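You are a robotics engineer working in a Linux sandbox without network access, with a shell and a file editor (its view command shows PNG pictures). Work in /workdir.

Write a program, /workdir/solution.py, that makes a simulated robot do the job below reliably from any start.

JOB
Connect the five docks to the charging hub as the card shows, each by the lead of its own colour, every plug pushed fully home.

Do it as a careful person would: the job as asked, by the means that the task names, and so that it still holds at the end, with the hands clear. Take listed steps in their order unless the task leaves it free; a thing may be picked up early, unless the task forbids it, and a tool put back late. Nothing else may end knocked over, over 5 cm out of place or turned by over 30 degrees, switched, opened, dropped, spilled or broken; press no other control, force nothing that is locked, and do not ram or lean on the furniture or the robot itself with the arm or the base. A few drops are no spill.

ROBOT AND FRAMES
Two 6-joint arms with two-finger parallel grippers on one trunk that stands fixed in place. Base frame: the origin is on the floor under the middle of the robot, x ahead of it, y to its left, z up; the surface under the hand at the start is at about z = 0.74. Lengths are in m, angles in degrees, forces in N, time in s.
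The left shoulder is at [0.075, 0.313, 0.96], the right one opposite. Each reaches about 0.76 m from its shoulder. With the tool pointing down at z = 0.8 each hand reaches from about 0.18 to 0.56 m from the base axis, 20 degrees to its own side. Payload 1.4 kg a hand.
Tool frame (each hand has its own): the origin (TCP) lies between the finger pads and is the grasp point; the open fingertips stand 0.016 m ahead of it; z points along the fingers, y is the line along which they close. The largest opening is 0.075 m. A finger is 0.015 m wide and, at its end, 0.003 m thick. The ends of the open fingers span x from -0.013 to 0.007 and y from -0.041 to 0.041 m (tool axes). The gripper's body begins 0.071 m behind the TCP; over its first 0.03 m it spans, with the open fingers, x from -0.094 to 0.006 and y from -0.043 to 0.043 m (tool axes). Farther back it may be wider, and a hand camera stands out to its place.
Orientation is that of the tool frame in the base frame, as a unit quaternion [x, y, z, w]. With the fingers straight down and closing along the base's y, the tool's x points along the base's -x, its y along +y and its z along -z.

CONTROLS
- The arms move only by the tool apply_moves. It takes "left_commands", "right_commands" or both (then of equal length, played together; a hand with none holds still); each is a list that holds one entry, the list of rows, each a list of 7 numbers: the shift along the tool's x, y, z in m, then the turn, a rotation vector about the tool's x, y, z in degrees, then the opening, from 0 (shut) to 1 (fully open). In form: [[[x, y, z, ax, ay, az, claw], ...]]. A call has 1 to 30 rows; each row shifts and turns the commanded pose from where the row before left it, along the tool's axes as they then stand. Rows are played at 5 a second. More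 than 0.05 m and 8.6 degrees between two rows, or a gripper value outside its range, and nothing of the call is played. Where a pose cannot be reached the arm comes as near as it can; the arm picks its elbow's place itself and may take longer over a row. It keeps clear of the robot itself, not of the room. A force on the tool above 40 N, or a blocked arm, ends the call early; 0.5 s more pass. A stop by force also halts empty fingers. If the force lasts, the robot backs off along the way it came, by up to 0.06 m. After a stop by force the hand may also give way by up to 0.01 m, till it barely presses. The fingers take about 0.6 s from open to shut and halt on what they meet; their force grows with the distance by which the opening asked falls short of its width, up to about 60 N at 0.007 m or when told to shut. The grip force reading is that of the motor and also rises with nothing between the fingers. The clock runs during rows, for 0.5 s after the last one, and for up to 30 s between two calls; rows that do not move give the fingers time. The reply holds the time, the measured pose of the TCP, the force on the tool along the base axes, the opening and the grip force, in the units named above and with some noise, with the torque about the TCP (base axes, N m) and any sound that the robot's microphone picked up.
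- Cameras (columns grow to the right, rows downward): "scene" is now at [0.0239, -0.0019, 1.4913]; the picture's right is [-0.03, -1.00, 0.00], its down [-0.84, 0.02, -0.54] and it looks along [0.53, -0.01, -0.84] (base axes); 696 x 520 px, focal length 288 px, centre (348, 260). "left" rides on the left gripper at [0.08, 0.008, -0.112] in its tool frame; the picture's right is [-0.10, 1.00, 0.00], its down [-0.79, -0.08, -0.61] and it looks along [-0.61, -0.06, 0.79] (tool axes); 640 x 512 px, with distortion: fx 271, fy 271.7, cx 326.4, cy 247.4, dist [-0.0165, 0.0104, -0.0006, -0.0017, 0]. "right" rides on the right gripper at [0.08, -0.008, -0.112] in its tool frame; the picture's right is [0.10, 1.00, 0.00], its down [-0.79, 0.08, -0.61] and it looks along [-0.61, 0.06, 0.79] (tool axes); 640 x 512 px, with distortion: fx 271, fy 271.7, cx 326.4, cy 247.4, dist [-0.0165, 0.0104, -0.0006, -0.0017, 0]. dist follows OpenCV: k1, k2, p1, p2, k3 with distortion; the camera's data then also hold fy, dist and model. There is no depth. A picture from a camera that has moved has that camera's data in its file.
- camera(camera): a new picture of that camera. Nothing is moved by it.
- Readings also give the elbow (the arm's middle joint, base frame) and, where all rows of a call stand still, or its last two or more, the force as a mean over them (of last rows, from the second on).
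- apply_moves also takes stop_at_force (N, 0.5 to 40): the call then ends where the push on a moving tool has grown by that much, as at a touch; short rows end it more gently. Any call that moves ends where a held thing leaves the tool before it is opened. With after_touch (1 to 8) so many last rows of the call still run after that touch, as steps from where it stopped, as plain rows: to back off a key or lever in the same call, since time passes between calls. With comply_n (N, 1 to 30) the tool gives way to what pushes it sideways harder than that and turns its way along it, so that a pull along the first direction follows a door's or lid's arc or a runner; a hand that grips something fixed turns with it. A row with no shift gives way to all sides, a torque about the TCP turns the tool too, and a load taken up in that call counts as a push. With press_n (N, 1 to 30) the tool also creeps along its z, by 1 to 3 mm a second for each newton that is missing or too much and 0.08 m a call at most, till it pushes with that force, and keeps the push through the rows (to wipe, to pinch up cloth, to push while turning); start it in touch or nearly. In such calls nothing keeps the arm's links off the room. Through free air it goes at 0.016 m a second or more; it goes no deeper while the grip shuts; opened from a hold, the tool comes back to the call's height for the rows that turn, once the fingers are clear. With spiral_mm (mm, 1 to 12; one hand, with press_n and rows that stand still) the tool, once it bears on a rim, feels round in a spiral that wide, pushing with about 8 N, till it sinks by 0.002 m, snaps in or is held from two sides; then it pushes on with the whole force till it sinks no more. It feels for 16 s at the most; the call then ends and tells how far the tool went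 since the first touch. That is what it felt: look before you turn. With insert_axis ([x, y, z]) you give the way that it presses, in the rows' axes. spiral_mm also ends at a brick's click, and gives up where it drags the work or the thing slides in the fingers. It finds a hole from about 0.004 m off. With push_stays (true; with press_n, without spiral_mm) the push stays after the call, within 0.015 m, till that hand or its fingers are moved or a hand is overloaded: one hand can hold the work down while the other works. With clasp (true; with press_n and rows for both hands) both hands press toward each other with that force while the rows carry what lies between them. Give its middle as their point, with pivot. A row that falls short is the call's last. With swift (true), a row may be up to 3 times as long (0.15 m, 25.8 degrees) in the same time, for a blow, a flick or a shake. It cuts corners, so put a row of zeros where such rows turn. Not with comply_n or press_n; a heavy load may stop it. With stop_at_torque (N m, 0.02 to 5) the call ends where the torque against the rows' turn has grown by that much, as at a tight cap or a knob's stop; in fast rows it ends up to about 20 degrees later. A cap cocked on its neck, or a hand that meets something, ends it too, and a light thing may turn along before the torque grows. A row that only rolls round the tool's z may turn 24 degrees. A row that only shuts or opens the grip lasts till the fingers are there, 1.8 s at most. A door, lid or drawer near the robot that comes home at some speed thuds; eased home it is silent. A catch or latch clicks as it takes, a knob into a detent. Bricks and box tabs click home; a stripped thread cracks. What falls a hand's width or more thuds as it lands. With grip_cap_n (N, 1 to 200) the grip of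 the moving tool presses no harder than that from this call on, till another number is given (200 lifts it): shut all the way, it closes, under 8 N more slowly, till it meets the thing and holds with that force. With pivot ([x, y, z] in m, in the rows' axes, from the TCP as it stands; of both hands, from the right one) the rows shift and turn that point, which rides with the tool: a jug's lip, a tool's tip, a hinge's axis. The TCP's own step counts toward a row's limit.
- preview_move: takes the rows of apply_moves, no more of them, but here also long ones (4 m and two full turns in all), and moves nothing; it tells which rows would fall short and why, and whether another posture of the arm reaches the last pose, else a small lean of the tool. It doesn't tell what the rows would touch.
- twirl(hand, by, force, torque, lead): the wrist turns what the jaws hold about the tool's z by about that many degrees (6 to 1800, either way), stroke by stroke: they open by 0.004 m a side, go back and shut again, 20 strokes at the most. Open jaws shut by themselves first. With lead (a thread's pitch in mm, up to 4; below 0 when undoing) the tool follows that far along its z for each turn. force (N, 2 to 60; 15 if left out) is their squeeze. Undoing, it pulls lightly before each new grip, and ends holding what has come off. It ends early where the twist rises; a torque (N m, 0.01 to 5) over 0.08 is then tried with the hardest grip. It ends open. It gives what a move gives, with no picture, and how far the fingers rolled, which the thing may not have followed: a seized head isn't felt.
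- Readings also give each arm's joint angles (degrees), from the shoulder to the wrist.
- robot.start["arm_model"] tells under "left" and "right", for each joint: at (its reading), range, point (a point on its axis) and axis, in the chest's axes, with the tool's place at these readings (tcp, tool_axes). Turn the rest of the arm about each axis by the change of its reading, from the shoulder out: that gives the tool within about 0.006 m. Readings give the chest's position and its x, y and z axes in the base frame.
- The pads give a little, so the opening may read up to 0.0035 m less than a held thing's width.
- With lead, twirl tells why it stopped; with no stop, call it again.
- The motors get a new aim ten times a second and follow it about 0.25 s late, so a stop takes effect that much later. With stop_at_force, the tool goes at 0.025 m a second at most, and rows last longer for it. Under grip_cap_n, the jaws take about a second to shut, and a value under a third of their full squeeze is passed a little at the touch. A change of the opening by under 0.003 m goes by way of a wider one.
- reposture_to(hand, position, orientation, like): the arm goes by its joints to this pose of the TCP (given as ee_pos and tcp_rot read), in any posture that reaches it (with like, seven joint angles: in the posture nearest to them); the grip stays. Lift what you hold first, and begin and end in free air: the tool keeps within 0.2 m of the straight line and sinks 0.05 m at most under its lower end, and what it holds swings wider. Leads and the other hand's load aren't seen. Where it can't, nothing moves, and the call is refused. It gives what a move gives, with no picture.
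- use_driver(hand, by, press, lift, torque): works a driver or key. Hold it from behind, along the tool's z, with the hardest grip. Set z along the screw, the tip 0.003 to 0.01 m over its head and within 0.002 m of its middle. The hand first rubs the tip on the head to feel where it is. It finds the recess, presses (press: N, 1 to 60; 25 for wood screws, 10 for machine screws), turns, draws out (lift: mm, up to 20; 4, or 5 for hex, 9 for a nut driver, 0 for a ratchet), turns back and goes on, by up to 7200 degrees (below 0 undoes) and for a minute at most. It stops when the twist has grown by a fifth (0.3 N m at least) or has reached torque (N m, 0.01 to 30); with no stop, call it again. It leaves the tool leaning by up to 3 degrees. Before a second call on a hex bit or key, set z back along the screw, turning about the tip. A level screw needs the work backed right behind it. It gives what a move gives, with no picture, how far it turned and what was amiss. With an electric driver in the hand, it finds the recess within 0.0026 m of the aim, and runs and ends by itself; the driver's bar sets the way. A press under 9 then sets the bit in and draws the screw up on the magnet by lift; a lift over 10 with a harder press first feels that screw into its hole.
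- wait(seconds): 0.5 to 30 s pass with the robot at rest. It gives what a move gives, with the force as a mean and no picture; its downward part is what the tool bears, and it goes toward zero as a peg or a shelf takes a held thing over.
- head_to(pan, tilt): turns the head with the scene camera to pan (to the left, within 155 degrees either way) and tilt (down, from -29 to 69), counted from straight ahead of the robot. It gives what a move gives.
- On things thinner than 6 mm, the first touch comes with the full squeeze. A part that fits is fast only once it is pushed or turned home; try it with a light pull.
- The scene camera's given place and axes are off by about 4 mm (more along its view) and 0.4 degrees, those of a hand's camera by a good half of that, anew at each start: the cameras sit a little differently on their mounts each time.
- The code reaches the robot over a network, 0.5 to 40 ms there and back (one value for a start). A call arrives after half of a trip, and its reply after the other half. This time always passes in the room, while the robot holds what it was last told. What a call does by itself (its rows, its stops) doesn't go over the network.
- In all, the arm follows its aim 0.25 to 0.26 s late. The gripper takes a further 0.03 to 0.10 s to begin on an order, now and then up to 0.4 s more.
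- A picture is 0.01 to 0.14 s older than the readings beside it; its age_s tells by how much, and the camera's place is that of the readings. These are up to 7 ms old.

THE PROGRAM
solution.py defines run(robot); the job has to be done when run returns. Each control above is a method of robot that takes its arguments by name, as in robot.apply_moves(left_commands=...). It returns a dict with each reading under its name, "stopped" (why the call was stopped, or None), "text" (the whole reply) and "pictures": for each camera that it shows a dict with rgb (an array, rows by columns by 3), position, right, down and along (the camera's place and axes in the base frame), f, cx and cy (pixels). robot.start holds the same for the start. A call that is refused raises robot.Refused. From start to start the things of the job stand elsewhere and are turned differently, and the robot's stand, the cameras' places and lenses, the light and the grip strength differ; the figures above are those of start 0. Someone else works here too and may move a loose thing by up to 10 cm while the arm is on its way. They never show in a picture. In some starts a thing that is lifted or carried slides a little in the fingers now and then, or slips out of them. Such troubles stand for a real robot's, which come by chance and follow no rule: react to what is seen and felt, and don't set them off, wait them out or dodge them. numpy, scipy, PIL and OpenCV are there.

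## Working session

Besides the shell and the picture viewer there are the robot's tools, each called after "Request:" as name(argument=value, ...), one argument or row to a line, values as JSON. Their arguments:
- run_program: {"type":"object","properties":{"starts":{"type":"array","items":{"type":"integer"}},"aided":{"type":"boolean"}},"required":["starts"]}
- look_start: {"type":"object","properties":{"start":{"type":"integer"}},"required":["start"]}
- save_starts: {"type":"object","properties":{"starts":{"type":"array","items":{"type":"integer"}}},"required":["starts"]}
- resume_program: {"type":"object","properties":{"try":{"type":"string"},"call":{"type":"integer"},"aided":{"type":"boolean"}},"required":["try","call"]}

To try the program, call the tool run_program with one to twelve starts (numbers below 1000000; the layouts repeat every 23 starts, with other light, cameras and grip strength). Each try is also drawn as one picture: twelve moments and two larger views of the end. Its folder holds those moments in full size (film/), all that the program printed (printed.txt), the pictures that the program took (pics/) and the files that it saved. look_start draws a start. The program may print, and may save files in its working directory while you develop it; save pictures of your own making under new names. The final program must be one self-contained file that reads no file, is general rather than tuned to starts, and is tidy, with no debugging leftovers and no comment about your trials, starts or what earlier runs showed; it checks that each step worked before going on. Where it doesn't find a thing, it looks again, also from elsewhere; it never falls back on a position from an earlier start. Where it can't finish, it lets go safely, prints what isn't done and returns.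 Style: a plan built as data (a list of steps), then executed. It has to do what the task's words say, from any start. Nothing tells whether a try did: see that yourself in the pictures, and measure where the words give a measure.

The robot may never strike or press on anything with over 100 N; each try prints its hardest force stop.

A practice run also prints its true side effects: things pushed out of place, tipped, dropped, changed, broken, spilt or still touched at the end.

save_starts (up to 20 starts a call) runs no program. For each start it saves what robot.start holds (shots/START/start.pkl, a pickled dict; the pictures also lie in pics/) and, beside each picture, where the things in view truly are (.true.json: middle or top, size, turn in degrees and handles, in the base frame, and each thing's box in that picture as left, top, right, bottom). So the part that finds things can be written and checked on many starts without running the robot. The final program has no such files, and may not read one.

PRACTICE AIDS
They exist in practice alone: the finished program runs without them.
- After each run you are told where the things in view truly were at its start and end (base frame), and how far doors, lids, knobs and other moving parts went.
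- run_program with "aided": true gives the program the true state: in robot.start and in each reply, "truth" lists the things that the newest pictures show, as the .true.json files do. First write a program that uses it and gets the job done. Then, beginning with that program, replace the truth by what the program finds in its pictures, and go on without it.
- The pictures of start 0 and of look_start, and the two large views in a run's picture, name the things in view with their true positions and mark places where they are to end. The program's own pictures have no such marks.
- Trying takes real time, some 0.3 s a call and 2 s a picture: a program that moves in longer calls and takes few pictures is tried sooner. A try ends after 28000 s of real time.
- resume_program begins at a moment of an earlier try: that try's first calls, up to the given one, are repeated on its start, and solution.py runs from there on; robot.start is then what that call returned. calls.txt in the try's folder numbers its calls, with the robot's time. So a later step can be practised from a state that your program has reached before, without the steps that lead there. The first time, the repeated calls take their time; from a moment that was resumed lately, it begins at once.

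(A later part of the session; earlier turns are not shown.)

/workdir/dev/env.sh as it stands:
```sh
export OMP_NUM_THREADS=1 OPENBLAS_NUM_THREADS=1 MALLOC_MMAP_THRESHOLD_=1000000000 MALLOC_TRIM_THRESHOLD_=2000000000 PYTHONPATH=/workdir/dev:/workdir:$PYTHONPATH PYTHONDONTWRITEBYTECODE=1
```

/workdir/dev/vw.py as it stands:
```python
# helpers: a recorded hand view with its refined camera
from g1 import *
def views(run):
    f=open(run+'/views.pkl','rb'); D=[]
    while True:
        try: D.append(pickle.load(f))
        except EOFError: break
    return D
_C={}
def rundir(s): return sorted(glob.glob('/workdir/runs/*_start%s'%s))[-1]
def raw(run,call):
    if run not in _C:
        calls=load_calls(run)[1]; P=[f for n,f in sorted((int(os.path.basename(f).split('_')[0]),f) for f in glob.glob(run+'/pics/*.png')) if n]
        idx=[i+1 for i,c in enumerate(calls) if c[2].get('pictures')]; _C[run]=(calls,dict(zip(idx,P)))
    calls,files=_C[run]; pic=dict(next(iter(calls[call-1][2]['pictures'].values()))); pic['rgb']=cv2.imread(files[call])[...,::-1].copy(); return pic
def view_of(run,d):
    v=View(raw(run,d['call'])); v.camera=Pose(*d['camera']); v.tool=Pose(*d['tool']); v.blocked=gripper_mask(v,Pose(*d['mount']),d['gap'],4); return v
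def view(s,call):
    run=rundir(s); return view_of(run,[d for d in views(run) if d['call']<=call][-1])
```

View /workdir/runs/027_start231/film.png

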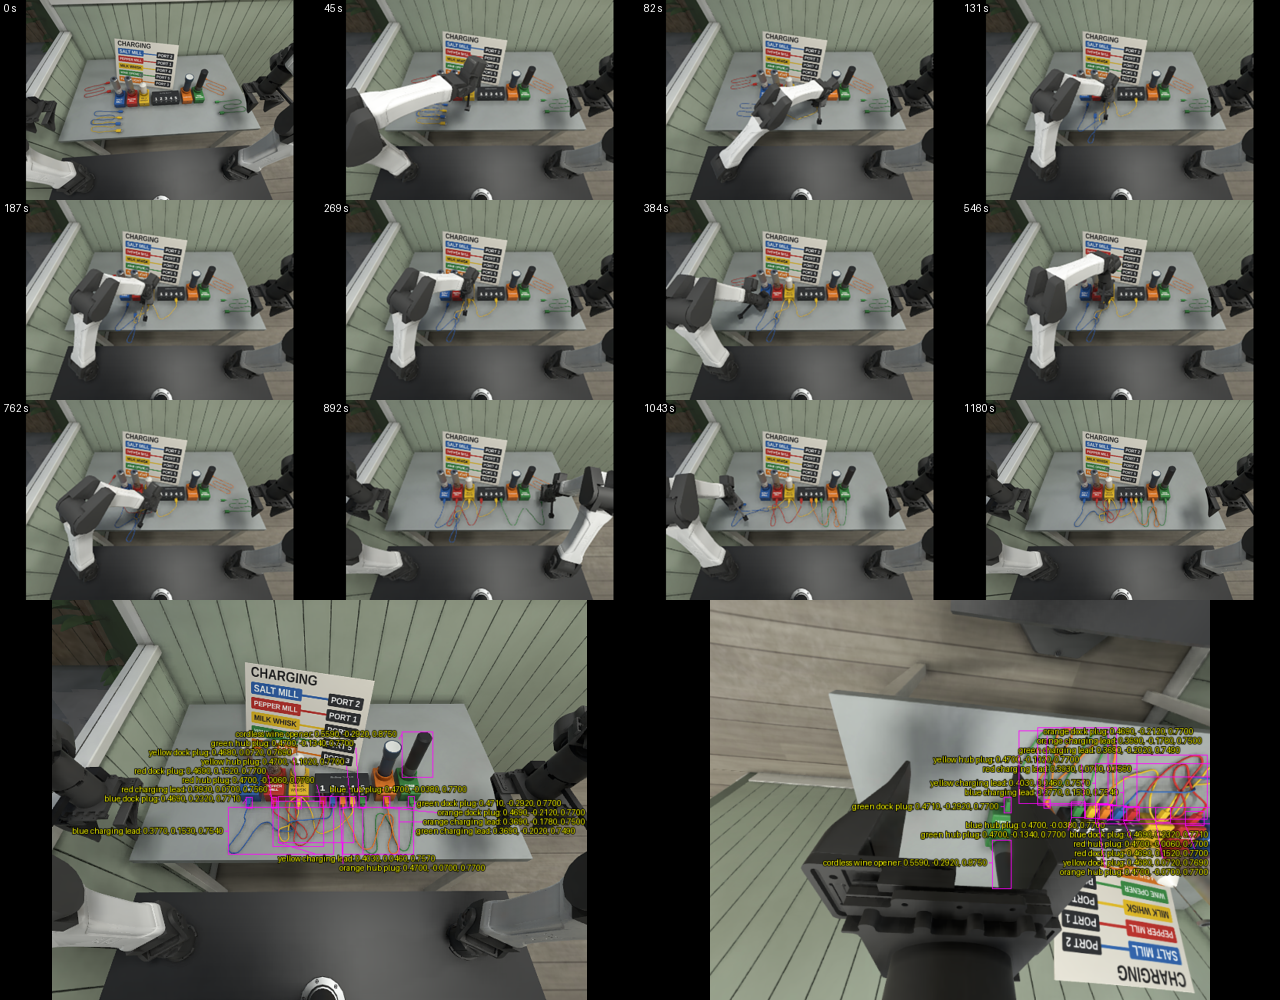

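```bash
cd /workdir && ls runs/027_start231 runs/027_start231/film | head -50; ls runs/027_start231/pics | wc -l; head -c 1500 runs/027_start231/calls.txt; echo; cat dev/show.py; cat dev/sd1.py; cat dev/build.sh
```

```text
runs/027_start231:
calls.txt
film
film.png
pics
printed.txt
solution.py

runs/027_start231/film:
00_0s.png
01_45s.png
02_82s.png
03_131s.png
04_187s.png
05_269s.png
06_384s.png
07_546s.png
08_762s.png
09_892s.png
10_1043s.png
11_1180s.png
340
1 1.2 s apply_moves
2 2.3 s apply_moves
3 3.4 s head_to
4 3.4 s camera
5 9.9 s apply_moves
6 10.0 s camera
7 10.0 s camera
8 15.4 s apply_moves
9 15.4 s camera
10 20.2 s apply_moves
11 20.2 s camera
12 24.0 s apply_moves
13 28.6 s apply_moves
14 28.6 s camera
15 28.6 s camera
16 34.1 s apply_moves
17 34.1 s camera
18 38.4 s apply_moves
19 38.4 s camera
20 44.7 s apply_moves
21 44.7 s camera
22 51.1 s apply_moves
23 51.1 s camera
24 54.6 s apply_moves
25 55.9 s apply_moves
26 57.2 s apply_moves
27 58.5 s apply_moves
28 58.6 s camera
29 65.4 s apply_moves
30 67.1 s apply_moves
31 67.1 s camera
32 68.9 s apply_moves
33 69.0 s camera
34 70.6 s apply_moves
35 71.5 s apply_moves
36 72.6 s apply_moves
37 73.5 s apply_moves
38 74.7 s apply_moves
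39 75.6 s apply_moves
40 76.7 s apply_moves
41 80.2 s apply_moves
42 82.1 s apply_moves
43 82.1 s camera
44 83.8 s apply_moves
45 83.8 s camera
46 85.4 s apply_moves
47 89.0 s apply_moves
48 91.7 s apply_moves
49 92.8 s apply_moves
50 94.3 s apply_moves
51 98.0 s apply_moves
52 98.0 s camera
53 106.8 s apply_moves
54 106.8 s camera
55 109.7 s apply_moves
56 111.0 s apply_moves
57 112.3 s apply_moves
58 113.6 s apply_moves
59 113.7 s camera
60 119.0 s apply_moves
61 119.0 s camera
62 121.5 s apply_moves
63 121.5 s camera
64 123.1 s apply_moves
65 124.1 s apply_moves
66 125.2 s apply_moves
67 126.1 s apply_moves
68 127.2 s apply_moves
69 130.9 s apply_moves
70 135.3 s apply_moves
71 139.8 s apply_moves
72 142.4 s apply_moves
73 142.4 s camera
7
# show.py scale cols crop run:call ... (nearest picture at or before the call; scene pics with s)
from lib import load_calls
C={}
import sys,glob,os,cv2,numpy as np
sc,cols,crop=float(sys.argv[1]),int(sys.argv[2]),sys.argv[3]; ims=[]
for a in sys.argv[4:]:
    if ':' in a: r,a=a.split(':'); run=sorted(glob.glob(f'/workdir/runs/*_start{r}'))[-1] if '_' not in r else glob.glob(f'/workdir/runs/{r}*')[0]
    if a.startswith('f'): f=sorted(glob.glob(run+'/film/*.png'))[int(a[1:])]
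    else:
        P=[f for n,f in sorted((int(os.path.basename(f).split('_')[0]),f) for f in glob.glob(run+'/pics/*.png')) if n]
        if run not in C: C[run]=[i+1 for i,c in enumerate(load_calls(run)[1]) if c[2].get('pictures')]
        k=max(i for i,n in enumerate(C[run]) if n<=int(a)); f=P[k]; a=str(C[run][k])
    im=cv2.imread(f)
    if 'scene' not in f and 'film' not in f: im=im[::-1,::-1]
    if crop!='-': x0,y0,x1,y1=map(int,crop.split(',')); im=im[y0:y1,x0:x1]
    im=np.ascontiguousarray(cv2.resize(im,None,fx=sc,fy=sc,interpolation=cv2.INTER_CUBIC if sc>1 else cv2.INTER_AREA))
    cv2.putText(im,run.split('start')[1]+':'+a+' '+os.path.basename(f)[:-4].split('_')[1],(3,14),0,0.5,(255,0,255),1); ims.append(im)
h=max(i.shape[0] for i in ims); w=max(i.shape[1] for i in ims)
ims=[cv2.copyMakeBorder(i,0,h-i.shape[0],0,w-i.shape[1],0) for i in ims]
while len(ims)%cols: ims.append(np.zeros_like(ims[0]))
cv2.imwrite('/workdir/dev/v.png',np.vstack([np.hstack(ims[i:i+cols]) for i in range(0,len(ims),cols)]))
# crops of a seated plug in all later hand views
from vw import *
import sys
s,colour,kind,first=sys.argv[1],sys.argv[2],sys.argv[3],int(sys.argv[4]); run=rundir(s); ims=[]
PORTS={'blue':2,'red':1,'yellow':4,'green':5,'orange':3}
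p=np.array([0,PORT_Y[PORTS[colour]] if kind=='hub' else DOCK_Y[colour],SOCKET_Z]); size=PLUG_SIZE[kind]
for d in views(run):
    if d['call']<first: continue
    v=view_of(run,d); uv=v.project(p-[0.012,0,0])
    if not v.shows(uv[None],15)[0]: continue
    k=int(0.035/v.pixel_size(p)); z=300/(2*k); M=np.array([[-z,0,150+z*uv[0]],[0,-z,150+z*uv[1]]])
    im=cv2.warpAffine(raw(run,d['call'])['rgb'][...,::-1],M,(300,300),flags=cv2.INTER_CUBIC)
    for c in v.project(Plug(colour,kind,Pose(p-[size[0]/2,0,0])).corners()): cv2.circle(im,tuple(np.round(M@np.r_[c,1]).astype(int)),1,(255,0,255),-1)
    cv2.putText(im,'%d %s'%(d['call'],d['fixed']),(3,14),0,0.5,(255,0,255),1); ims.append(im)
ims=ims[:12]
while len(ims)%4: ims.append(0*ims[0])
cv2.imwrite('v.png',np.vstack([np.hstack(ims[i:i+4]) for i in range(0,len(ims),4)]))
cd /workdir; cat src/*.py dev/wrap.py > solution.py; python -m pyflakes solution.py 2>/dev/null; python -c "import ast;ast.parse(open('solution.py').read())"
```

```bash
cd /workdir && cat src/c_arm.py
```

```text
# ---------------------------------------------------------------- arms

# Friction leaves a joint behind its aim by PLAY, and by DRAG for each N m that it carries.
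PLAY = np.radians([0.36, 0.39, 0.39, 0.65, 0.74, 0.78])
DRAG = np.radians([0, 0.1, 0.1, 0.24, 0, 0])
BACKLASH = np.radians([0.15, 0.08, 0.01, 0.02, 0.03, 0.05])
STIFFNESS = np.array([80.0, 80.0, 80.0, 10.0, 10.0, 10.0])
# Beyond the station's front the hand stays above what the calibration gives, by this slope.
RISE = 0.025
POSE_SCATTER = np.r_[[0.0009] * 3, [0.0045] * 3]
WIDE_OPEN = 0.075
SIDE_LANE = {"left": 0.46, "right": -0.38}
# The plate that the arms stand on, as a box in the base frame.
PLATFORM = (np.array([[-1, -1, -1]]), np.array([[0.152, 1, 0.855]]), 0)

# Spheres (x, y, z, radius) in the tool's frame that cover the gripper's body, its motor and the camera.
HAND_SPHERES = np.array([(x, y, z, 0.012) for x in (-0.084, -0.044, -0.004) for y in (-0.033, 0, 0.033)
                         for z in (-0.078, -0.098)]
                        + [(-0.044, 0, -0.125, 0.04), (-0.044, 0, -0.166, 0.042), (0.04, 0, -0.13, 0.016),
                           (0.085, 0, -0.118, 0.028)])
# Points along the outer edges of a finger when the gripper is shut.
FINGER_EDGE = [(-0.013, 0.003, 0.016), (-0.02, 0.006, 0.004), (-0.028, 0.009, -0.008), (-0.038, 0.014, -0.025),
               (-0.06, 0.025, -0.06)]
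FINGER_POINTS = np.array([(x, y, z) for front, y, z in FINGER_EDGE for x in (0.007, front)])
FRONT_CORNER, REAR_CORNER = np.array([-0.013, 0, 0.016]), np.array([0.007, 0, 0.016])


def obstacles(table):
    """What the arms keep clear of, as boxes (low, high) with a padding."""
    found = [(low, high, 0) for low, high in station_boxes().values()]
    found += [((0.079, y, 0), (0.079, y, 0.24), 0.027) for y in DOCK_Y.values()]
    found += [((-1, WALL_Y, -1), (1, 1, 0.22), 0), ((-1, WALL_Y + 0.04, -1), (1, 1, 1), 0)]
    card = table.card.pose_at(table.card.place)(Card.OUTLINE)
    found += [(card.min(0), card.max(0) + [0.05, 0, 0], 0.005)]
    found += [(plug.pose.p - [0.022, 0, 0], plug.pose.p, 0.009) for plug in table.seated.values()]
    return [np.array(part, float) for part in zip(*found)]


def distance_to(points, low, high, padding):
    """From each point to the nearest of the boxes."""
    outside = np.maximum(low - points[..., None, :], points[..., None, :] - high)
    return (np.linalg.norm(np.maximum(outside, 0), axis=-1) + np.minimum(outside.max(-1), 0) - padding).min(-1)


def rise(tool):
    return np.multiply.outer(RISE * np.maximum(tool.p[..., 0], 0), np.r_[UP, 0, 0, 0])


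class Setback(Exception):
    """A step that did not work."""


class Calibration:
    """Running estimate of how the true hands differ from their readings.

    Unknowns: the shift and turn of the robot's base, and for each arm six joint offsets and four sags."""

    def __init__(self, station):
        self.station = station
        spread = np.radians([0.7, 1.5, 1.5, 1.7, 1.7, 1.7, 0.06, 0.06, 0.3, 0.3])
        self.cov = np.diag(np.r_[0.007, 0.007, 0.001, 0.006, spread, spread] ** 2)
        self.mean = np.r_[np.zeros(4), np.tile(np.radians([0, 0, 0, 0, 0, 0, 0.1, 0.06, 0.25, 0.2]), 2)]

    @property
    def base(self):
        """The robot's base in the station's frame."""
        return Pose(self.mean[:3], about(2, self.mean[3])) * self.station.inv()

    def update(self, basis, twist, info):
        """Take in a twist from the expected pose to the seen one; info is the inverse of its covariance."""
        noise = np.linalg.inv(info + 1e-3 * np.eye(6)) + np.diag(POSE_SCATTER ** 2)
        gain = self.cov @ basis.T @ np.linalg.inv(basis @ self.cov @ basis.T + noise)
        self.mean = self.mean + gain @ twist
        self.cov = self.cov - gain @ basis @ self.cov
        self.cov = (self.cov + self.cov.T) / 2


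class Arm:
    """One arm. Poses are true ones in the station's frame; q are true joint angles."""

    def __init__(self, rig, side):
        start = rig.robot.start
        self.rig, self.side = rig, side
        self.sign = 1 if side == "left" else -1
        self.share = slice(4, 14) if side == "left" else slice(14, 24)
        self.chain = Chain(start["arm_model"][side], Pose(start["chest position"], np.array(start["chest axes"]).T))
        self.aim = self.read()
        self.opening = WIDE_OPEN
        self.mount = self.aim.inv() * View(start["pictures"][side]).camera
        self.aim_known = True
        self.lags = np.zeros((2, 6))
        self.last_fix = (Pose(), np.zeros(6))
        self.held = None

    # Readings and what they mean

    def reading(self, name):
        return self.rig.state[f"{self.side}_{name}"]

    def read(self):
        return Pose(self.reading("ee_pos"), Rotation.from_quat(self.reading("tcp_rot")).as_matrix())

    @property
    def gap(self):
        return self.reading("finger_gap")

    @property
    def motors(self):
        return self.chain.inverse(self.read())[0]

    @property
    def q(self):
        motors = self.motors
        pull = self.chain.inverse(self.aim)[0] - motors
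        return motors + self.bend(motors) - BACKLASH * np.clip(pull / 0.005, -1, 1)

    def weight_torques(self, q):
        tool, jac, joints = self.chain.forward(q)
        j = np.moveaxis(joints, -2, 0)
        loads = [(2, (j[1] + j[2]) / 2, 9), (3, (j[2] + j[3]) / 2, 9), (4, j[4], 4), (5, j[5], 3.5),
                 (6, tool([-0.04, 0, -0.09]), 7)]
        axes = np.swapaxes(jac[..., 3:, :], -1, -2)
        return sum((np.cross(place[..., None, :] - joints, -weight * UP) * axes).sum(-1) * (np.arange(6) < count)
                   for count, place, weight in loads)

    def bend(self, q):
        """By how much the true joint angles exceed the motors' ones."""
        own = self.rig.calibration.mean[self.share]
        return own[:6] + self.weight_torques(q) * np.r_[0, own[6:], 0]

    def remainder(self, tool):
        """What the last picture showed beyond the calibration; it holds near where it was taken."""
        pose, twist = self.last_fix
        apart = pose.twist_to(tool) * Chain.SCALE
        return rise(tool) + twist * np.exp(-(apart ** 2).sum(-1, keepdims=True) / 0.08 ** 2)

    def pose(self, q=None):
        tool = self.rig.calibration.base * self.chain.forward(self.q if q is None else q)[0]
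        return tool.moved(self.remainder(tool))

    def solve(self, goal):
        """Joint angles that put the tool at the goal, and how far they stay from their limits."""
        return self.chain.inverse(self.rig.calibration.base.inv() * goal.moved(-self.remainder(goal)))

    def within_reach(self, pose):
        """The pose, with the fingers leaning away from the shoulder as far as it takes to reach it."""
        away = pose.p - self.rig.calibration.base(self.chain.points[0])
        turn = rotvec(hand_axes(np.arctan2(away[1], away[0]), np.radians(55)) @ pose.R.T)
        options = pose.moved(np.linspace(0, 1, 21)[:, None] * np.r_[0, 0, 0, turn])
        return options[np.minimum(self.solve(options)[1], 0.1).argmax()]

    def clearance(self, q, gap):
        """How far the fingers, and how far the rest of the arm, keep from the station and the room."""
        base, room = self.rig.calibration.base, obstacles(self.rig.table)
        tool, _, joints = self.chain.forward(np.atleast_2d(q))
        tool, j = base * tool, base(np.moveaxis(joints, -2, 0))
        links = np.array([j[2] + share * (j[3] - j[2]) for share in (0.2, 0.4, 0.6, 0.8, 1)] + [j[4]])
        centres = np.vstack([tool(HAND_SPHERES[:, None, :3]), links])
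        radii = np.r_[HAND_SPHERES[:, 3], np.full(len(links), 0.045)][:, None]
        body = (np.min([distance_to(centres, *room), distance_to(base.local(centres), *PLATFORM), centres[..., 2]], 0)
                - radii).min(0)
        finger = FINGER_POINTS[:, None] + vectors(0, np.atleast_1d(gap) / 2, 0)
        points = [tool(finger), tool(finger * [1, -1, 1])]
        if self.held:
            points.append(tool(self.held.pose([(0.024, 0, 0), (-0.025, 0, 0)])[:, None]))
        return distance_to(np.vstack(points), *room).min(0), body

    def ease(self, goals, gap, room=0.002):
        """How easily the hand takes each of these poses, from 0 (not at all) to 1."""
        q, margin = self.solve(goals)
        ease, gap = np.clip(margin / 0.25 - 0.15, 0, 1), np.broadcast_to(gap, margin.shape)
        reached = np.nonzero(ease)[0]
        for part in np.split(reached, np.arange(100, len(reached), 100)):
            if len(part):
                fingers, body = self.clearance(q[part], gap[part])
                ease[part] = np.clip(np.minimum((fingers - room) / 0.008, (body - 0.008) / 0.02), 0, ease[part])
        return ease

    # Moving

    def send(self, motors, opening=None):
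        """Command these motor angles one after the other. False if the robot cut the move short."""
        self.opening = self.opening if opening is None else float(np.clip(opening, 0, WIDE_OPEN))
        aims, last = [], self.aim
        for q in motors:
            aim = self.chain.forward(q)[0]
            twist = last.twist_to(aim)
            count = int(np.ceil(max(np.linalg.norm(twist[:3]) / 0.048, np.linalg.norm(twist[3:]) / 0.148, 1e-6)))
            aims += [last.moved(twist * (i + 1) / count) for i in range(count)]
            last = aim
        for first in range(0, len(aims), 30):
            some = aims[first:first + 30]
            steps = [before.inv() * aim for before, aim in zip([self.aim] + some, some)]
            rows = [np.r_[step.p, np.degrees(rotvec(step.R)), self.opening / WIDE_OPEN].tolist() for step in steps]
            reply = self.rig.call("apply_moves", **{f"{self.side}_commands": [rows]})
            if reply["stopped"] or "out of reach" in reply["text"]:
                self.aim, self.aim_known = self.read(), False
                return False
            self.aim = some[-1]
        return True

    def regain_aim(self):
        """After a stop the commanded pose is only roughly known; a move to a given pose makes it exact again."""
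        if not self.aim_known:
            base = self.rig.calibration.base
            goal = base.inv() * self.within_reach(base * self.read().shifted(0.03 * UP))
            with suppress(Setback):
                self.rig.call("reposture_to", hand=self.side, position=goal.p.tolist(),
                              orientation=Rotation.from_matrix(goal.R).as_quat().tolist(),
                              like=self.reading("joint angles"))
                self.aim, self.aim_known = goal, True

    def follow(self, path, opening=None, torques=0.0, free=True):
        """Move along joint angles, leading each joint by its friction and by the torques it is to exert.

        Where the move is free of contact, what each joint falls short is learnt for the next moves."""
        start, before = self.q, self.motors
        self.lags *= np.exp(-np.abs(path - start).max() / 2)
        ways = [np.zeros(6)]
        for step in np.diff(np.vstack([start, path]), axis=0):
            ways.append(np.clip(ways[-1] + step / 0.003, -1, 1))
        ways = np.array(ways[1:])
        shares = (1 + np.multiply.outer([-1, 1], ways)) / 2
        lead = ways * (PLAY + DRAG * np.abs(self.weight_torques(path))) + (shares * self.lags[:, None]).sum(0)
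        motors = path - self.bend(path) + ways * BACKLASH
        aims = np.clip(motors + lead + torques / STIFFNESS, *(self.chain.limits + [0.005, -0.005]).T)
        arrived = self.send([*aims, aims[-1]], opening)
        if free and not arrived:
            raise Setback(f"the {self.side} arm stopped short: {self.rig.state['stopped'] or 'out of reach'}")
        if free:
            short = motors[-1] - self.motors
            telling = (short * ways[-1] > 0) | (np.abs(self.motors - before) > 0.002)
            self.lags = np.clip(self.lags + 0.5 * shares[:, -1] * short * telling, -0.025, 0.025)

    def lines(self, q, goals, step):
        """Joint angles along straight lines from q through the goals, slowing down at the end."""
        path = [q]
        for goal in goals:
            q, end = path[-1], self.solve(goal)[0]
            start = self.pose(q).p
            count = int(np.ceil(max(np.linalg.norm(goal.p - start) / step, np.abs(end - q).max() / 0.13, 1e-6)))
            shares = np.r_[np.arange(1, count), [count - 0.3] * (goal is goals[-1]), count][:, None] / count
            path += list(self.solve(Pose(start + shares * (goal.p - start), self.pose(q + shares * (end - q)).R))[0])
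        return np.array(path[1:])

    def go(self, *goals, opening=None, step=0.012, free=True):
        """Move in straight lines through the goals."""
        self.follow(self.lines(self.q, goals, step), opening, free=free)

    def close_in(self, goal, offset, tolerance):
        """Go by way of goal + offset to the goal; while it is missed sideways, take a new run-up with every joint."""
        self.go(goal.shifted(offset), goal)
        for _ in range(3):
            LOG("   close", ((self.pose().p - goal.p) * 1000).round(1))
            if np.linalg.norm(np.cross(self.pose().p - goal.p, unit(offset))) < tolerance:
                return
            q = self.solve(goal)[0]
            run = q - self.solve(goal.shifted(offset))[0]
            run = np.copysign(np.maximum(np.abs(run), 0.011), run)
            self.follow(np.array([q - run]))
            self.follow(np.array([q - 0.3 * run, q]))
        LOG("   close!", ((self.pose().p - goal.p) * 1000).round(1))

    def touch_down(self, goal, opening):
        """Lower the open fingers at the goal until they lie on the table."""
        self.opening = opening
        self.close_in(goal.shifted(0.005 * UP), 0.015 * UP, 0.003)
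        for depth in (0.004, 0.007, 0.011, 0.016, 0.022, 0.03):
            self.go(goal.shifted(-depth * UP), step=0.005, free=False)
            LOG("   down", depth, ((self.pose().p - goal.p) * 1000).round(1), self.reading("contact_force"))
            if self.reading("contact_force")[2] > 3.5 or self.pose().p[2] > goal.p[2] - depth + 0.006:
                break
        height = self.pose()(REAR_CORNER)[2]
        if height < -0.003:
            self.take_fix(self.pose().shifted(-height * UP), np.diag(np.r_[UP, 0, 0, 0]) / 0.001 ** 2)

    def can_slide(self, start, goal):
        return self.ease(self.pose(self.lines(self.solve(start)[0], [goal], 0.02)), 0, 0.006).all()

    def slide(self, goal, force=7.5):
        """Draw the fingertips over the table to the goal, pressing down lightly."""
        path = self.lines(self.q, [goal.shifted(-0.002 * UP)], 0.012)
        self.follow(path, torques=-force * self.chain.forward(path)[1][:, 2], free=False)

    def press(self, poses, forces):
        """Go through the poses, at each pushing the held plug toward the station with that force."""
        path, way = self.solve(poses)[0], self.rig.calibration.base.R[0]
        tool, jac, _ = self.chain.forward(path[-1])
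        wrench = np.r_[way, np.cross(tool.R @ self.held.pose.p, way)]
        self.follow(path, torques=np.outer(forces, wrench @ jac), free=False)

    def routes(self, q, goal, lift):
        """Ways from q to the goal, as lists of poses: straight, or by the lanes before and beside the station."""
        start = self.pose(q)
        height = max(start.p[2], goal.p[2], lift * (np.linalg.norm((goal.p - start.p)[:2]) > 0.04))
        lane, front = SIDE_LANE[self.side], -0.11

        def entry(end):
            x, y, _ = end.p
            return Pose([x, lane, height] if x > 0.02 else [min(x, front), y, height], end.R)

        rise, fall = (Pose([*end.p[:2], height], end.R) for end in (start, goal))
        corner = Pose([front, lane, height], self.pose((q + self.solve(goal)[0]) / 2).R)
        if min(start.p[2], goal.p[2]) >= lift:
            yield [goal]
        for chosen in zip(*combinations(*[(False, True)] * 3)):
            vias = [rise] + [via for via, wanted in zip((entry(start), corner, entry(goal)), chosen) if wanted] + [fall]
            yield [self.within_reach(via) for via in vias
                   if min(np.linalg.norm(via.p - end.p) for end in (start, goal)) > 0.008] + [goal]

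    def route(self, q, goal, gap, step, lift):
        """The shortest way to the goal that keeps clear, as joint angles."""
        best, least = None, np.inf
        for poses in self.routes(q, goal, lift):
            path = np.vstack([q, self.lines(q, poses, step)])
            places = self.pose(path).p
            fingers, body = self.clearance(path, gap)
            room = np.minimum(np.minimum(fingers, places[:, 2] - 0.016) + 0.008, body)
            wanted = np.minimum(*[room[i] + 0.15 * np.linalg.norm(places - places[i], axis=1) for i in (0, -1)])
            cramped = (np.minimum(wanted, 0.03) - room).max()
            if room.min() > min(room[0], room[-1], 0.008) - 0.004 and len(path) + 1500 * cramped < least:
                best, least = path[1:], len(path) + 1500 * cramped
                if cramped < 0.002:
                    break
        if best is None:
            raise Setback(f"the {self.side} arm finds no clear way to {goal.p.round(2)}")
        return best

    def travel(self, *goals, opening=None, step=0.04, lift=0.1):
        """Move through the goals by ways that keep clear; long ways run at the height lift or above."""
        path, gap = [self.q], max(self.opening, opening or 0, self.gap)
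        for goal in goals:
            path += list(self.route(path[-1], self.within_reach(goal), gap, step, lift))
        self.follow(np.array(path[1:]), opening)

    def close(self):
        """Shut the fingers without easing the arm; a stop halts them, so they may need a second order."""
        for _ in range(2):
            if self.send([self.chain.inverse(self.aim)[0]] * 3, 0):
                return

    def open(self, opening):
        """Ease the arm and open the fingers."""
        self.held = None
        self.send([self.motors + self.lags.mean(0)] * 3, opening)

    def park(self):
        """Take the hand up and to its own side, with the fingers open."""
        goal = Pose([0.24, self.sign * 0.42, 1.0], hand_axes(0, 0))
        if self.rig.table:
            self.travel(self.rig.calibration.base * goal, opening=WIDE_OPEN)
        else:
            start, end = self.motors, self.chain.inverse(goal)[0]
            self.send([*np.linspace(start, end, int(np.abs(end - start).max() / 0.12) + 2)[1:], end], WIDE_OPEN)

    # Looking

    def look(self):
        """A picture whose camera pose is refined on the station where that is in view."""
        view = View(self.rig.call("camera", camera=self.side)["pictures"][self.side])
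        view.blocked = gripper_mask(view, self.mount, self.gap, 4)
        view.fixed = self.refine(view)
        view.tool = self.pose()
        view.camera = view.tool * self.mount
        return view

    def expected(self):
        """The tool's pose by the calibration alone, and how it changes with each of that one's unknowns."""
        calibration, q = self.rig.calibration, self.q
        tool, jac, _ = self.chain.forward(q)
        tool, jac = calibration.base * tool, np.kron(np.eye(2), calibration.base.R) @ jac
        basis = np.zeros((6, len(calibration.mean)))
        basis[:3, :3], basis[:, 3] = np.eye(3), np.r_[np.cross(UP, tool.p), UP]
        basis[:, self.share] = np.c_[jac, (jac * self.weight_torques(q))[:, 1:5]]
        return tool.moved(rise(tool)), basis

    def take_fix(self, pose, info, pulled=0.0):
        """Learn that the tool is at this pose; 'pulled' is the twist by which a prior has held it back."""
        tool, basis = self.expected()
        self.rig.calibration.update(basis, tool.twist_to(pose) + pulled, info)
        now = self.expected()[0]
        self.last_fix = (now, now.twist_to(pose))

    def refine(self, view):
        tool, basis = self.expected()
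        cov = basis @ self.rig.calibration.cov @ basis.T + np.diag((1.5 * POSE_SCATTER) ** 2)
        prior = np.linalg.inv(cov)

        def camera_of(x):
            return tool.moved(x) * self.mount

        x, reaches = np.zeros(6), (8, 5, 3, 2)
        if np.sqrt(np.diag(cov)[:3].max()) > 0.005:
            turns = [np.radians([0, 0, 0, a, b, c]) for a in range(-6, 7, 2) for b in (-4, 0, 4) for c in (-4, 0, 4)]
            shifts = np.stack(combinations(np.arange(-36, 37, 2), np.arange(-40, 41, 2)), -1)
            scores = dock_overlap(view, [camera_of(turn) for turn in turns], shifts)
            turn, shift = np.unravel_index(scores.argmax(), scores.shape)
            camera = camera_of(turns[turn])
            x = turns[turn].copy()
            x[:3] = camera.R[:, :2] @ shifts[shift] * camera.p[0] / camera.R[0, 2] / view.lens[0, 0]
            reaches = (12, 8, 5, 3, 2)
        x, info, agree = fit_station(view, camera_of, x, prior, reaches)
        LOG("fix", self.side, agree, (x[:3] * 1000).round(1), np.degrees(x[3:]).round(2), "chi %.1f" % (x @ prior @ x))
        if agree < 40 or x @ prior @ x > 40:
            return False
        self.take_fix(tool.moved(x), info, np.linalg.solve(info + 1e-3 * np.eye(6), prior @ x))
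        return True


class Rig:
    """The robot with its latest readings, and how many plugs it has heard snap in and pop out."""

    def __init__(self, robot):
        self.robot, self.state, self.snaps, self.pops = robot, robot.start, 0, 0
        self.calibration = self.table = self.active = None
        self.arms = {side: Arm(self, side) for side in ("left", "right")}

    def call(self, name, **arguments):
        try:
            reply = getattr(self.robot, name)(**arguments)
        except self.robot.Refused as refusal:
            raise Setback(f"{name} was refused: {refusal}") from refusal
        if "left_ee_pos" in reply:
            self.state = reply
        heard = " ".join(line for line in reply["text"].splitlines() if line.startswith("heard"))
        self.snaps += heard.count("snap")
        self.pops += heard.count("pop")
        return reply
```

```bash
cd /workdir && sh dev/build.sh && cat dev/wrap.py | head -60 && cat dev/brief.sh && ls runs/027_start231/pics | head -8 && sed -n 73,175p runs/027_start231/calls.txt | awk '{printf "%s:%s%s ", $1,$2,($4=="camera"?"c":"")}'
```

```text
import pickle as _pickle, time as _time, traceback as _tb
_LOGF = open("log.txt", "w")
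_CALLS = []
_CAP = 1800
_CLOCK = [0]
np.set_printoptions(linewidth=220, suppress=True, precision=4)

def LOG(*a):
    print("[%d %.0f]" % (len(_CALLS), _CLOCK[0]), *a, file=_LOGF, flush=True)

class _Rec:
    def __init__(s, robot):
        s._r = robot; s.start = robot.start; s.Refused = robot.Refused
        s._f = open("calls.pkl", "wb"); _pickle.dump(robot.start, s._f)
    def __getattr__(s, name):
        def f(**kw):
            r = getattr(s._r, name)(**kw)
            c = dict(r); c["pictures"] = {k: {a: b for a, b in p.items() if a != "rgb"} for k, p in r.get("pictures", {}).items()}
            _CLOCK[0] = r.get("clock", _CLOCK[0]); _CALLS.append(name); _pickle.dump((name, kw, c), s._f); s._f.flush()
            extra = [l for l in r["text"].split("\n") if not l.startswith(("left_", "right_", "chest", "head pan", "clock", "taken", "left joints", "right joints", "stops so far", "heard", "stopped in"))]
            if r.get("stopped") or extra: LOG("   !!", name, (r.get("stopped") or "")[:70], [e[:110] for e in extra])
            for l in r["text"].split("\n"):
                if l.startswith("heard"): LOG("   ", l)
            if r.get("clock", 0) > _CAP: raise KeyboardInterrupt
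            if "truth" in r and r["truth"]: s.truth = {t["name"]: t for t in r["truth"]}
            return r
        return f

_run = run
def run(robot):
    t = _time.time(); c = _time.process_time()
    try:
        _run(_Rec(robot))
    except KeyboardInterrupt:
        print("CAPPED")
    except Exception:
        LOG(_tb.format_exc()); print("CRASH", _tb.format_exc()[-400:])
    LOG("real %.0f cpu %.0f" % (_time.time() - t, _time.process_time() - c))

_VIEWS = open("views.pkl", "wb")
_look = Arm.look
def _look2(self):
    v = _look(self)
    _pickle.dump(dict(call=len(_CALLS), n=sum(c == "camera" for c in _CALLS), side=self.side, camera=(v.camera.p, v.camera.R), tool=(v.tool.p, v.tool.R), mount=(self.mount.p, self.mount.R), gap=self.gap, fixed=v.fixed), _VIEWS); _VIEWS.flush()
    return v
Arm.look = _look2

def _show(self, only=None):
    return " ".join("%s%s%s%.0f(%.0f,%.0f,z%.0f,a%.0f)" % (c[0], p.kind[0], "S" * bool(p.on_side), p.fit * 100, *(p.pose.p * 1000), np.degrees(p.pose.yaw)) for c, ps in self.plugs.items() for p in ps if only in (None, c))
Table.show = _show
_print = print
def print(*a, **k):
    if not k: LOG("PRINT", *a)
    if k or not str(a[0]).startswith("connect"): _print(*a, **k)

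_TABLES = open("tables.pkl", "wb")
_choose = Planner.choose
def _choose2(self, inertia=0.3):
    h = _choose(self, inertia)
# brief.sh START [pattern]
f=$(ls -d /workdir/runs/*_start$1 | tail -1)/log.txt
grep -vE "\] fix " $f | sed -e 's/  */ /g' -e 's/\[ /[/g' -e 's/ \]/]/g' | cut -c1-${W:-150}
000_left.json
000_left.png
000_right.json
000_right.png
000_scene.json
000_scene.png
004_scene.json
004_scene.png
73:142.4c 74:144.9 75:144.9c 76:146.5 77:147.4 78:148.6 79:149.5 80:150.7 81:154.4 82:158.7 83:163.3 84:165.8 85:165.8c 86:168.3 87:168.3c 88:169.9 89:173.6 90:177.9 91:182.4 92:185.0 93:185.0c 94:187.5 95:187.5c 96:189.1 97:190.0 98:191.1 99:194.8 100:199.1 101:203.7 102:206.2 103:206.2c 104:208.8 105:208.8c 106:210.4 107:211.3 108:212.4 109:216.2 110:220.5 111:225.0 112:227.6 113:229.2 114:230.7 115:231.8 116:233.3 117:234.7 118:234.7c 119:238.3 120:239.6 121:240.9 122:242.2 123:242.3c 124:244.0 125:244.0c 126:246.4 127:246.4c 128:248.2 129:249.1 130:250.2 131:253.9 132:258.2 133:262.8 134:266.1 135:267.2 136:268.7 137:274.1 138:274.1c 139:279.6 140:279.6c 141:284.8 142:284.8c 143:289.5 144:289.5c 145:295.1 146:295.1c 147:299.8 148:299.8c 149:305.4 150:305.4c 151:310.3 152:310.4c 153:318.9 154:318.9c 155:327.9 156:327.9c 157:332.8 158:332.8c 159:338.4 160:338.4c 161:343.4 162:343.4c 163:349.0 164:349.0c 165:353.7 166:353.7c 167:359.3 168:359.3c 169:364.1 170:364.1c 171:369.7 172:369.7c 173:374.8 174:374.8c 175:383.7 
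```

Request:
run_program(
  starts=[231],
)

```text
start 231: the program ran to its end; ended at 515 s after 278 calls; force stops 0; side effects: none; picture: runs/028_start231/film.png
truly, at the start (base frame, m): blue charging lead middle [0.413, 0.331, 0.743]; blue hub plug middle [0.363, 0.23, 0.746], turned 175.0 degrees; blue dock plug middle [0.447, 0.224, 0.746], turned 175.0 degrees; red charging lead middle [0.635, 0.433, 0.742]; red hub plug middle [0.62, 0.322, 0.746], turned -166.0 degrees; red dock plug middle [0.701, 0.344, 0.746], turned -166.0 degrees; yellow charging lead middle [0.366, 0.325, 0.742]; yellow hub plug middle [0.319, 0.222, 0.746], turned 178.0 degrees; yellow dock plug middle [0.403, 0.224, 0.746], turned 171.0 degrees; green charging lead middle [0.444, -0.52, 0.742]; green hub plug middle [0.396, -0.418, 0.746], turned 3.0 degrees; green dock plug middle [0.48, -0.413, 0.746], turned 3.0 degrees; orange charging lead middle [0.607, -0.445, 0.742]; orange hub plug middle [0.632, -0.336, 0.746], turned -35.0 degrees; orange dock plug middle [0.7, -0.385, 0.746], turned -35.0 degrees; cordless wine opener middle [0.559, -0.292, 0.875], turned -90.0 degrees
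truly, at the end (base frame, m): blue charging lead middle [0.378, 0.041, 0.755]; blue hub plug middle [0.47, -0.038, 0.77], turned -91.0 degrees; blue dock plug middle [0.469, 0.232, 0.77], turned -90.0 degrees; red charging lead middle [0.365, 0.108, 0.753]; red hub plug middle [0.47, -0.006, 0.77], turned -91.0 degrees; red dock plug middle [0.469, 0.152, 0.77], turned -90.0 degrees; yellow charging lead middle [0.386, 0.055, 0.751]; yellow hub plug middle [0.469, -0.101, 0.77], turned -95.0 degrees; yellow dock plug middle [0.471, 0.072, 0.77], turned -91.0 degrees; green charging lead middle [0.369, -0.202, 0.749]; green hub plug middle [0.47, -0.134, 0.77], turned -90.0 degrees; green dock plug middle [0.471, -0.292, 0.77], turned -90.0 degrees; orange charging lead middle [0.369, -0.177, 0.75]; orange hub plug middle [0.47, -0.07, 0.77], turned -90.0 degrees; orange dock plug middle [0.469, -0.212, 0.77], turned -90.0 degrees; cordless wine opener middle [0.559, -0.292, 0.875], turned -90.0 degrees
Not connected: nothing
```

```bash
cd /workdir && . dev/env.sh && cat > dev/pv.py <<'E'
# pv.py run scale cols crop picnumbers... (for runs without logs)
import sys,glob,os,cv2,numpy as np
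run=glob.glob('/workdir/runs/'+sys.argv[1]+'*')[0]; sc,cols,crop=float(sys.argv[2]),int(sys.argv[3]),sys.argv[4]; ims=[]
for a in sys.argv[5:]:
    f=glob.glob(run+'/pics/%03d_*.png'%int(a))[0]; im=cv2.imread(f)
    if 'scene' not in f: im=im[::-1,::-1]
    if crop!='-': x0,y0,x1,y1=map(int,crop.split(',')); im=im[y0:y1,x0:x1]
    im=np.ascontiguousarray(cv2.resize(im,None,fx=sc,fy=sc,interpolation=cv2.INTER_CUBIC if sc>1 else cv2.INTER_AREA))
    cv2.putText(im,a,(3,14),0,0.5,(255,0,255),1); ims.append(im)
h=max(i.shape[0] for i in ims); w=max(i.shape[1] for i in ims)
ims=[cv2.copyMakeBorder(i,0,h-i.shape[0],0,w-i.shape[1],0) for i in ims]
while len(ims)%cols: ims.append(np.zeros_like(ims[0]))
cv2.imwrite('/workdir/dev/v.png',np.vstack([np.hstack(ims[i:i+cols]) for i in range(0,len(ims),cols)]))
E
ls runs/027_start231/pics | grep png | head -50 | tr '\n' ' '
```

```text
000_left.png 000_right.png 000_scene.png 004_scene.png 007_right.png 008_right.png 011_right.png 013_right.png 017_left.png 018_left.png 021_left.png 023_left.png 026_left.png 029_left.png 035_left.png 039_left.png 041_left.png 054_left.png 056_left.png 065_left.png 068_left.png 074_left.png 076_left.png 079_left.png 091_left.png 093_left.png 105_left.png 108_left.png 115_left.png 118_left.png 127_left.png 129_left.png 144_left.png 150_left.png 152_left.png 154_left.png 167_left.png 169_left.png 172_left.png 174_left.png 176_left.png 179_left.png 181_left.png 183_left.png 186_left.png 188_left.png 190_left.png 193_left.png 195_left.png 197_left.png 
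```

```bash
cd /workdir && . dev/env.sh && python dev/pv.py 027_start231 1 3 100,60,540,420 56 68 76 79 93 118 129 144 154
```

```text
(no output)
```

View /workdir/dev/v.png

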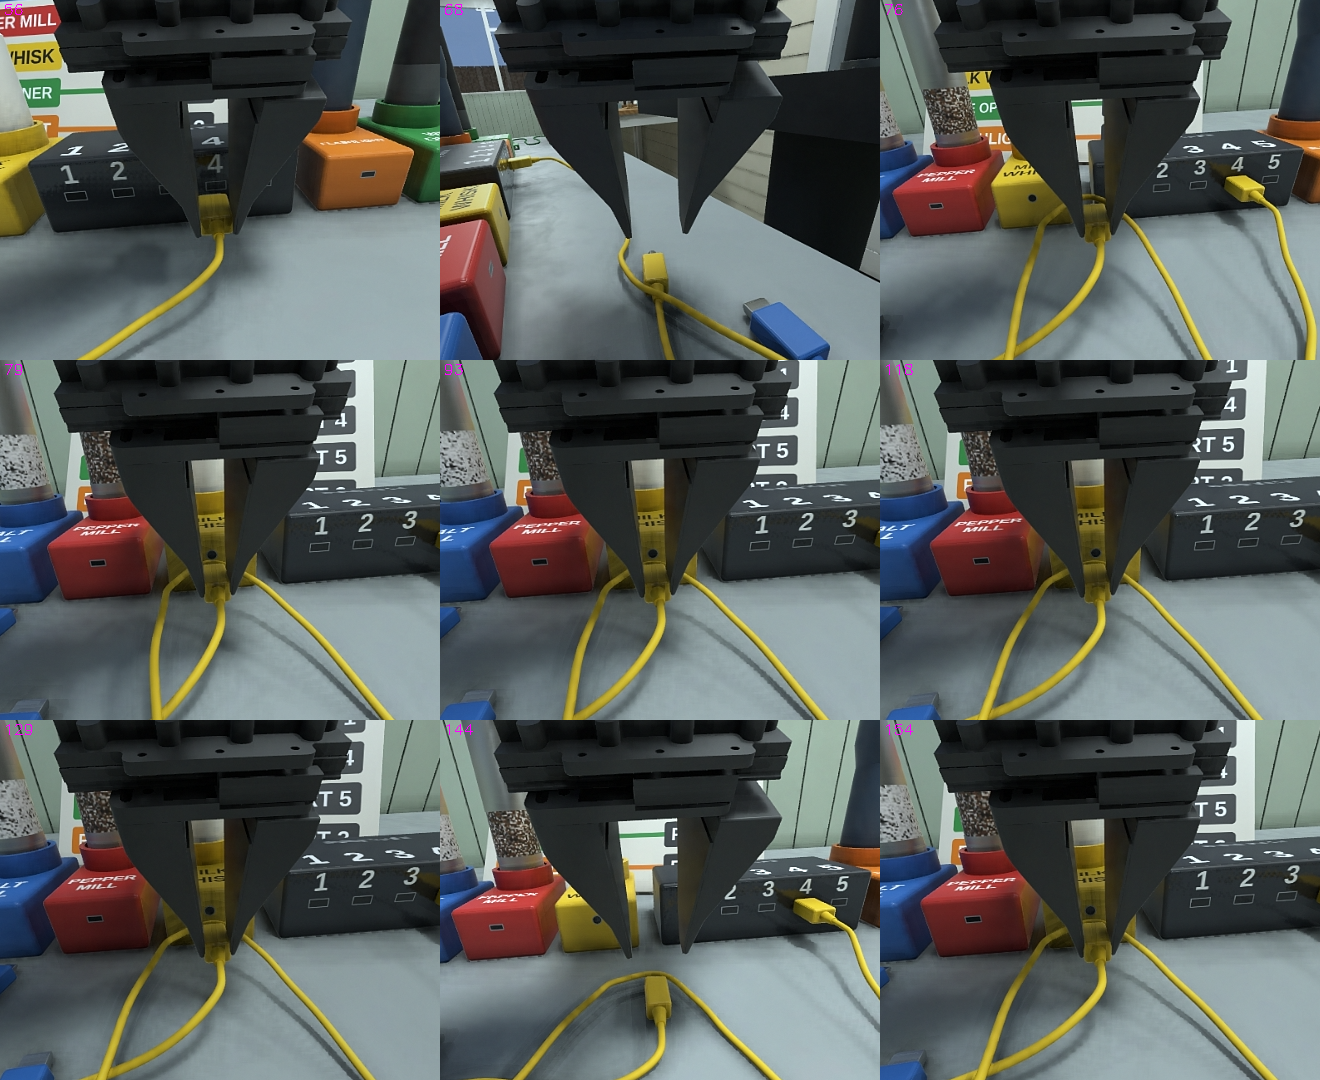

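```bash
cd /workdir && . dev/env.sh && W=170 sh dev/brief.sh 231 | sed -n 1,75p; cd dev; python sd1.py 231 yellow hub 45
```

```text
[9 16] seen 4 oh91(148,-270,z6,a54) od89(216,-318,z6,a55) gd92(-0,-348,z6,a93)
[11 21] seen 3 oh91(148,-270,z6,a54) od89(216,-318,z6,a55) gh93(-84,-352,z6,a93) gd92(-0,-348,z6,a94)
[17 35] seen 1 rh93(136,396,z5,a-76) rd91(215,416,z6,a-73) oh91(148,-270,z6,a54) od89(216,-318,z6,a55) gh93(-84,-352,z6,a93) gd92(-0,-348,z6,a94)
[19 39] seen 0 bd95(-33,297,z6,a-95) bh91(-116,305,z6,a-94) rh93(136,396,z5,a-76) rd91(215,416,z6,a-73) yd92(-76,299,z6,a-98) yh87(-160,297,z5,a-91) oh91(148,-270,z6,a54)
[21 46] card {'blue': 2, 'red': 1, 'yellow': 4, 'green': 5, 'orange': 3} [0.2 0.2 0.2 0.2 0.4] [0.13 0.14 0.2 0.11 0.31]
[23 53] hover insert yd95(-77,299,z6,a-99) yh88(-161,298,z7,a-92) [-3.0145 -1.8119 -1.8701]
[23 53] HOLD yellow hub insert left cost 0.0 [-0.1601 0.3108 0.0185] tilt 25 heading -92 None
[24 57] close [-0.4 0.7 -0.7]
[25 58] down 0.004 [-1.7 -0.2 -1.4] [-0.1, 1.1, 8.3]
[26 59] took gap 17.0 [-0.6228 -0.1901 -1.5393] height -0.5 plug z 6.6
[28 61] held 0 fit 0.82 [2.8 -0.2 0.5] [0.3 -0.7 -0.1] front 3.4 rear z -6.1 | free 0.82 [2.1 -0.1 0.9]
[28 61] vias True 2
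[31 69] held 0 fit 0.80 [0.1 -0.1 0.1] [0.1 0.3 -0.1] front 3.4 rear z -6.3 | free 0.80 [-0.2 -0.1 0.3]
[34 73] close [-0.7 3.6 -2.8]
[36 75] close [0.6 3.5 -2.4]
[38 77] close [0.1 1.6 0.1]
[40 79] close! [-1. -0.5 -1.1]
[41 83] push 15 [0.3 -3.5 -2.4] [1.5 1.2] tongue 9.5
[43 85] held 0 fit 0.81 [-0.1 0. 0.1] [-0. 0. -0.1] front 3.4 rear z -6.4 | free 0.81 [-0.2 0. 0.1]
[46 88] close [-0.9 3.1 -0.8]
[48 90] close [-0.2 1.7 -0.]
[50 92] close [-1.1 -0.1 -2.1]
[52 94] close! [-1.1 0.5 0.2]
[53 98] heard: snap
[53 98] push 15 [8.8 -2.4 -1.4] [1.8 2.6] tongue 9.5
[54 100] home [0.6 0.6 -0.3] [-4.3, 1.2, 0.8]
[54 100] SEATED yellow hub
[58 107] seen 0 bd96(-33,298,z6,a-95) bh91(-116,305,z6,a-94) rh93(136,396,z5,a-76) rd91(215,416,z6,a-73) yd84(-85,236,z6,a-110) oh91(148,-270,z6,a54) od89(216,-318,z6,a55
[60 115] hover insert yd84(-85,235,z6,a-110) [-2.2852 0.3698 -0.2509]
[60 115] HOLD yellow dock insert left cost 1.0 [-0.0805 0.2475 0.0184] tilt 30 heading -110 None
[61 119] close [0.8 0.7 -0.7]
[62 120] down 0.004 [1.2 -0.2 -1.3] [0.5, 1.9, 5.0]
[63 121] took gap 13.2 [-0.1221 -0.0758 -1.1801] height -0.2 plug z 5.6
[65 123] held 0 fit 0.78 [0.7 -0.3 0.5] [0.2 -1. -0.9] front 5.4 rear z -6.1 | free 0.78 [-0.2 -0.2 0.9]
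[65 123] vias False 0
[67 128] held 0 fit 0.54 [0.7 -0. -0.1] [-0.2 -0.2 0.1] front 4.8 rear z -6.0 | free 0.54 [0.7 -0.1 -0.1]
[70 132] close [-5.5 -0.1 -3.1]
[72 134] close [0.7 2.7 -1.4]
[74 136] close [1.9 0.2 -0.2]
[75 140] heard: snap
[75 140] push 15 [9.1 -1.5 -0.8] [1.1 1.2] tongue 10.5
[76 143] home [0.6 0.5 -0.] [-4.6, 1.1, 0.7]
[76 143] SEATED yellow dock
[80 151] hover insert bd94(-31,285,z5,a-8) [-2.672 0.8773 -1.444]
[82 157] seen 0 bh82(-102,229,z6,a6) bd94(-31,286,z6,a-9) rh93(136,396,z5,a-76) rd91(215,416,z6,a-73) oh91(148,-270,z6,a54) od89(216,-318,z6,a55) gh93(-84,-352,z6,a93) gd
[84 162] hover insert bh83(-103,230,z6,a6) bd94(-31,287,z5,a-8) [-2.0628 -1.4325 -2.2216]
[84 162] HOLD blue hub insert left cost 0.5 [-0.115 0.2287 0.0185] tilt 25 heading 6 None
[85 166] close [-0.6 0.2 -0.6]
[86 168] down 0.004 [-0.2 -0.1 -1.4] [-1.2, 0.4, 7.6]
[87 169] took gap 16.9 [-0.0137 -0.3996 -1.4258] height -0.4 plug z 5.9
[89 170] held 0 fit 0.81 [-0.1 -0.2 0.2] [0.2 0.2 0.1] front 6.0 rear z -6.1 | free 0.80 [-0.4 -0.1 0.5]
[89 170] vias False 1
[91 175] held 0 fit 0.87 [0.5 -0.1 0.1] [-0.3 -1.6 -0.5] front 5.6 rear z -5.8 | free 0.87 [0.5 -0.1 0.1]
[94 179] close [0.2 0.9 -1.3]
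[96 181] close [-0.1 1. -1.1]
[98 183] close [-0.7 0.9 -1.8]
[100 185] close! [-0.4 2.1 -0.4]
[101 188] heard: snap
[101 188] push 15 [9.3 -1.3 -0.9] [1.2 1.2] tongue 9.5
[102 191] home [0.8 0.5 0.1] [-4.1, 2.3, 0.6]
[102 191] SEATED blue hub
[106 197] seen 0 bd92(-37,264,z6,a55) rh93(136,396,z5,a-76) rd91(215,416,z6,a-73) oh91(148,-270,z6,a54) od89(216,-318,z6,a55) gh93(-84,-352,z6,a93) gd92(-0,-348,z6,a94)
[108 204] hover insert bd93(-37,264,z6,a55) [-2.8853 -0.5673 -1.8173]
[108 204] HOLD blue dock insert left cost 0.3 [-0.0448 0.2531 0.0184] tilt 30 heading 55 None
[109 207] close [-2. 0.6 -1.3]
[110 209] down 0.004 [-2.6 0.3 -1.4] [-2.2, 1.5, 4.2]
[111 210] took gap 12.8 [-0.9027 0.0106 -1.131] height -0.1 plug z 5.8
[113 211] held 0 fit 0.88 [1.8 -0.4 0.] [-0.1 -0.2 -0.5] front 3.7 rear z -5.8 | free 0.89 [1.7 -0.4 0.3]
[113 211] vias False 0
[115 214] held 0 fit 0.67 [0.9 -0.1 -0.6] [-0.6 -0.3 0.] front 2.9 rear z -5.1 | free 0.75 [2.6 -0.2 -1.4]
[118 219] close [-1.7 -0.6 -1.2]
[120 221] close [-0.3 -0.3 -1.3]
[122 223] close [-0.7 -0.6 -1.1]
[124 225] close! [-0.2 0.5 -0.9]
[125 229] push 15 [4.5 -0. -1.1] [0.2 1.2] tongue 6.5
```

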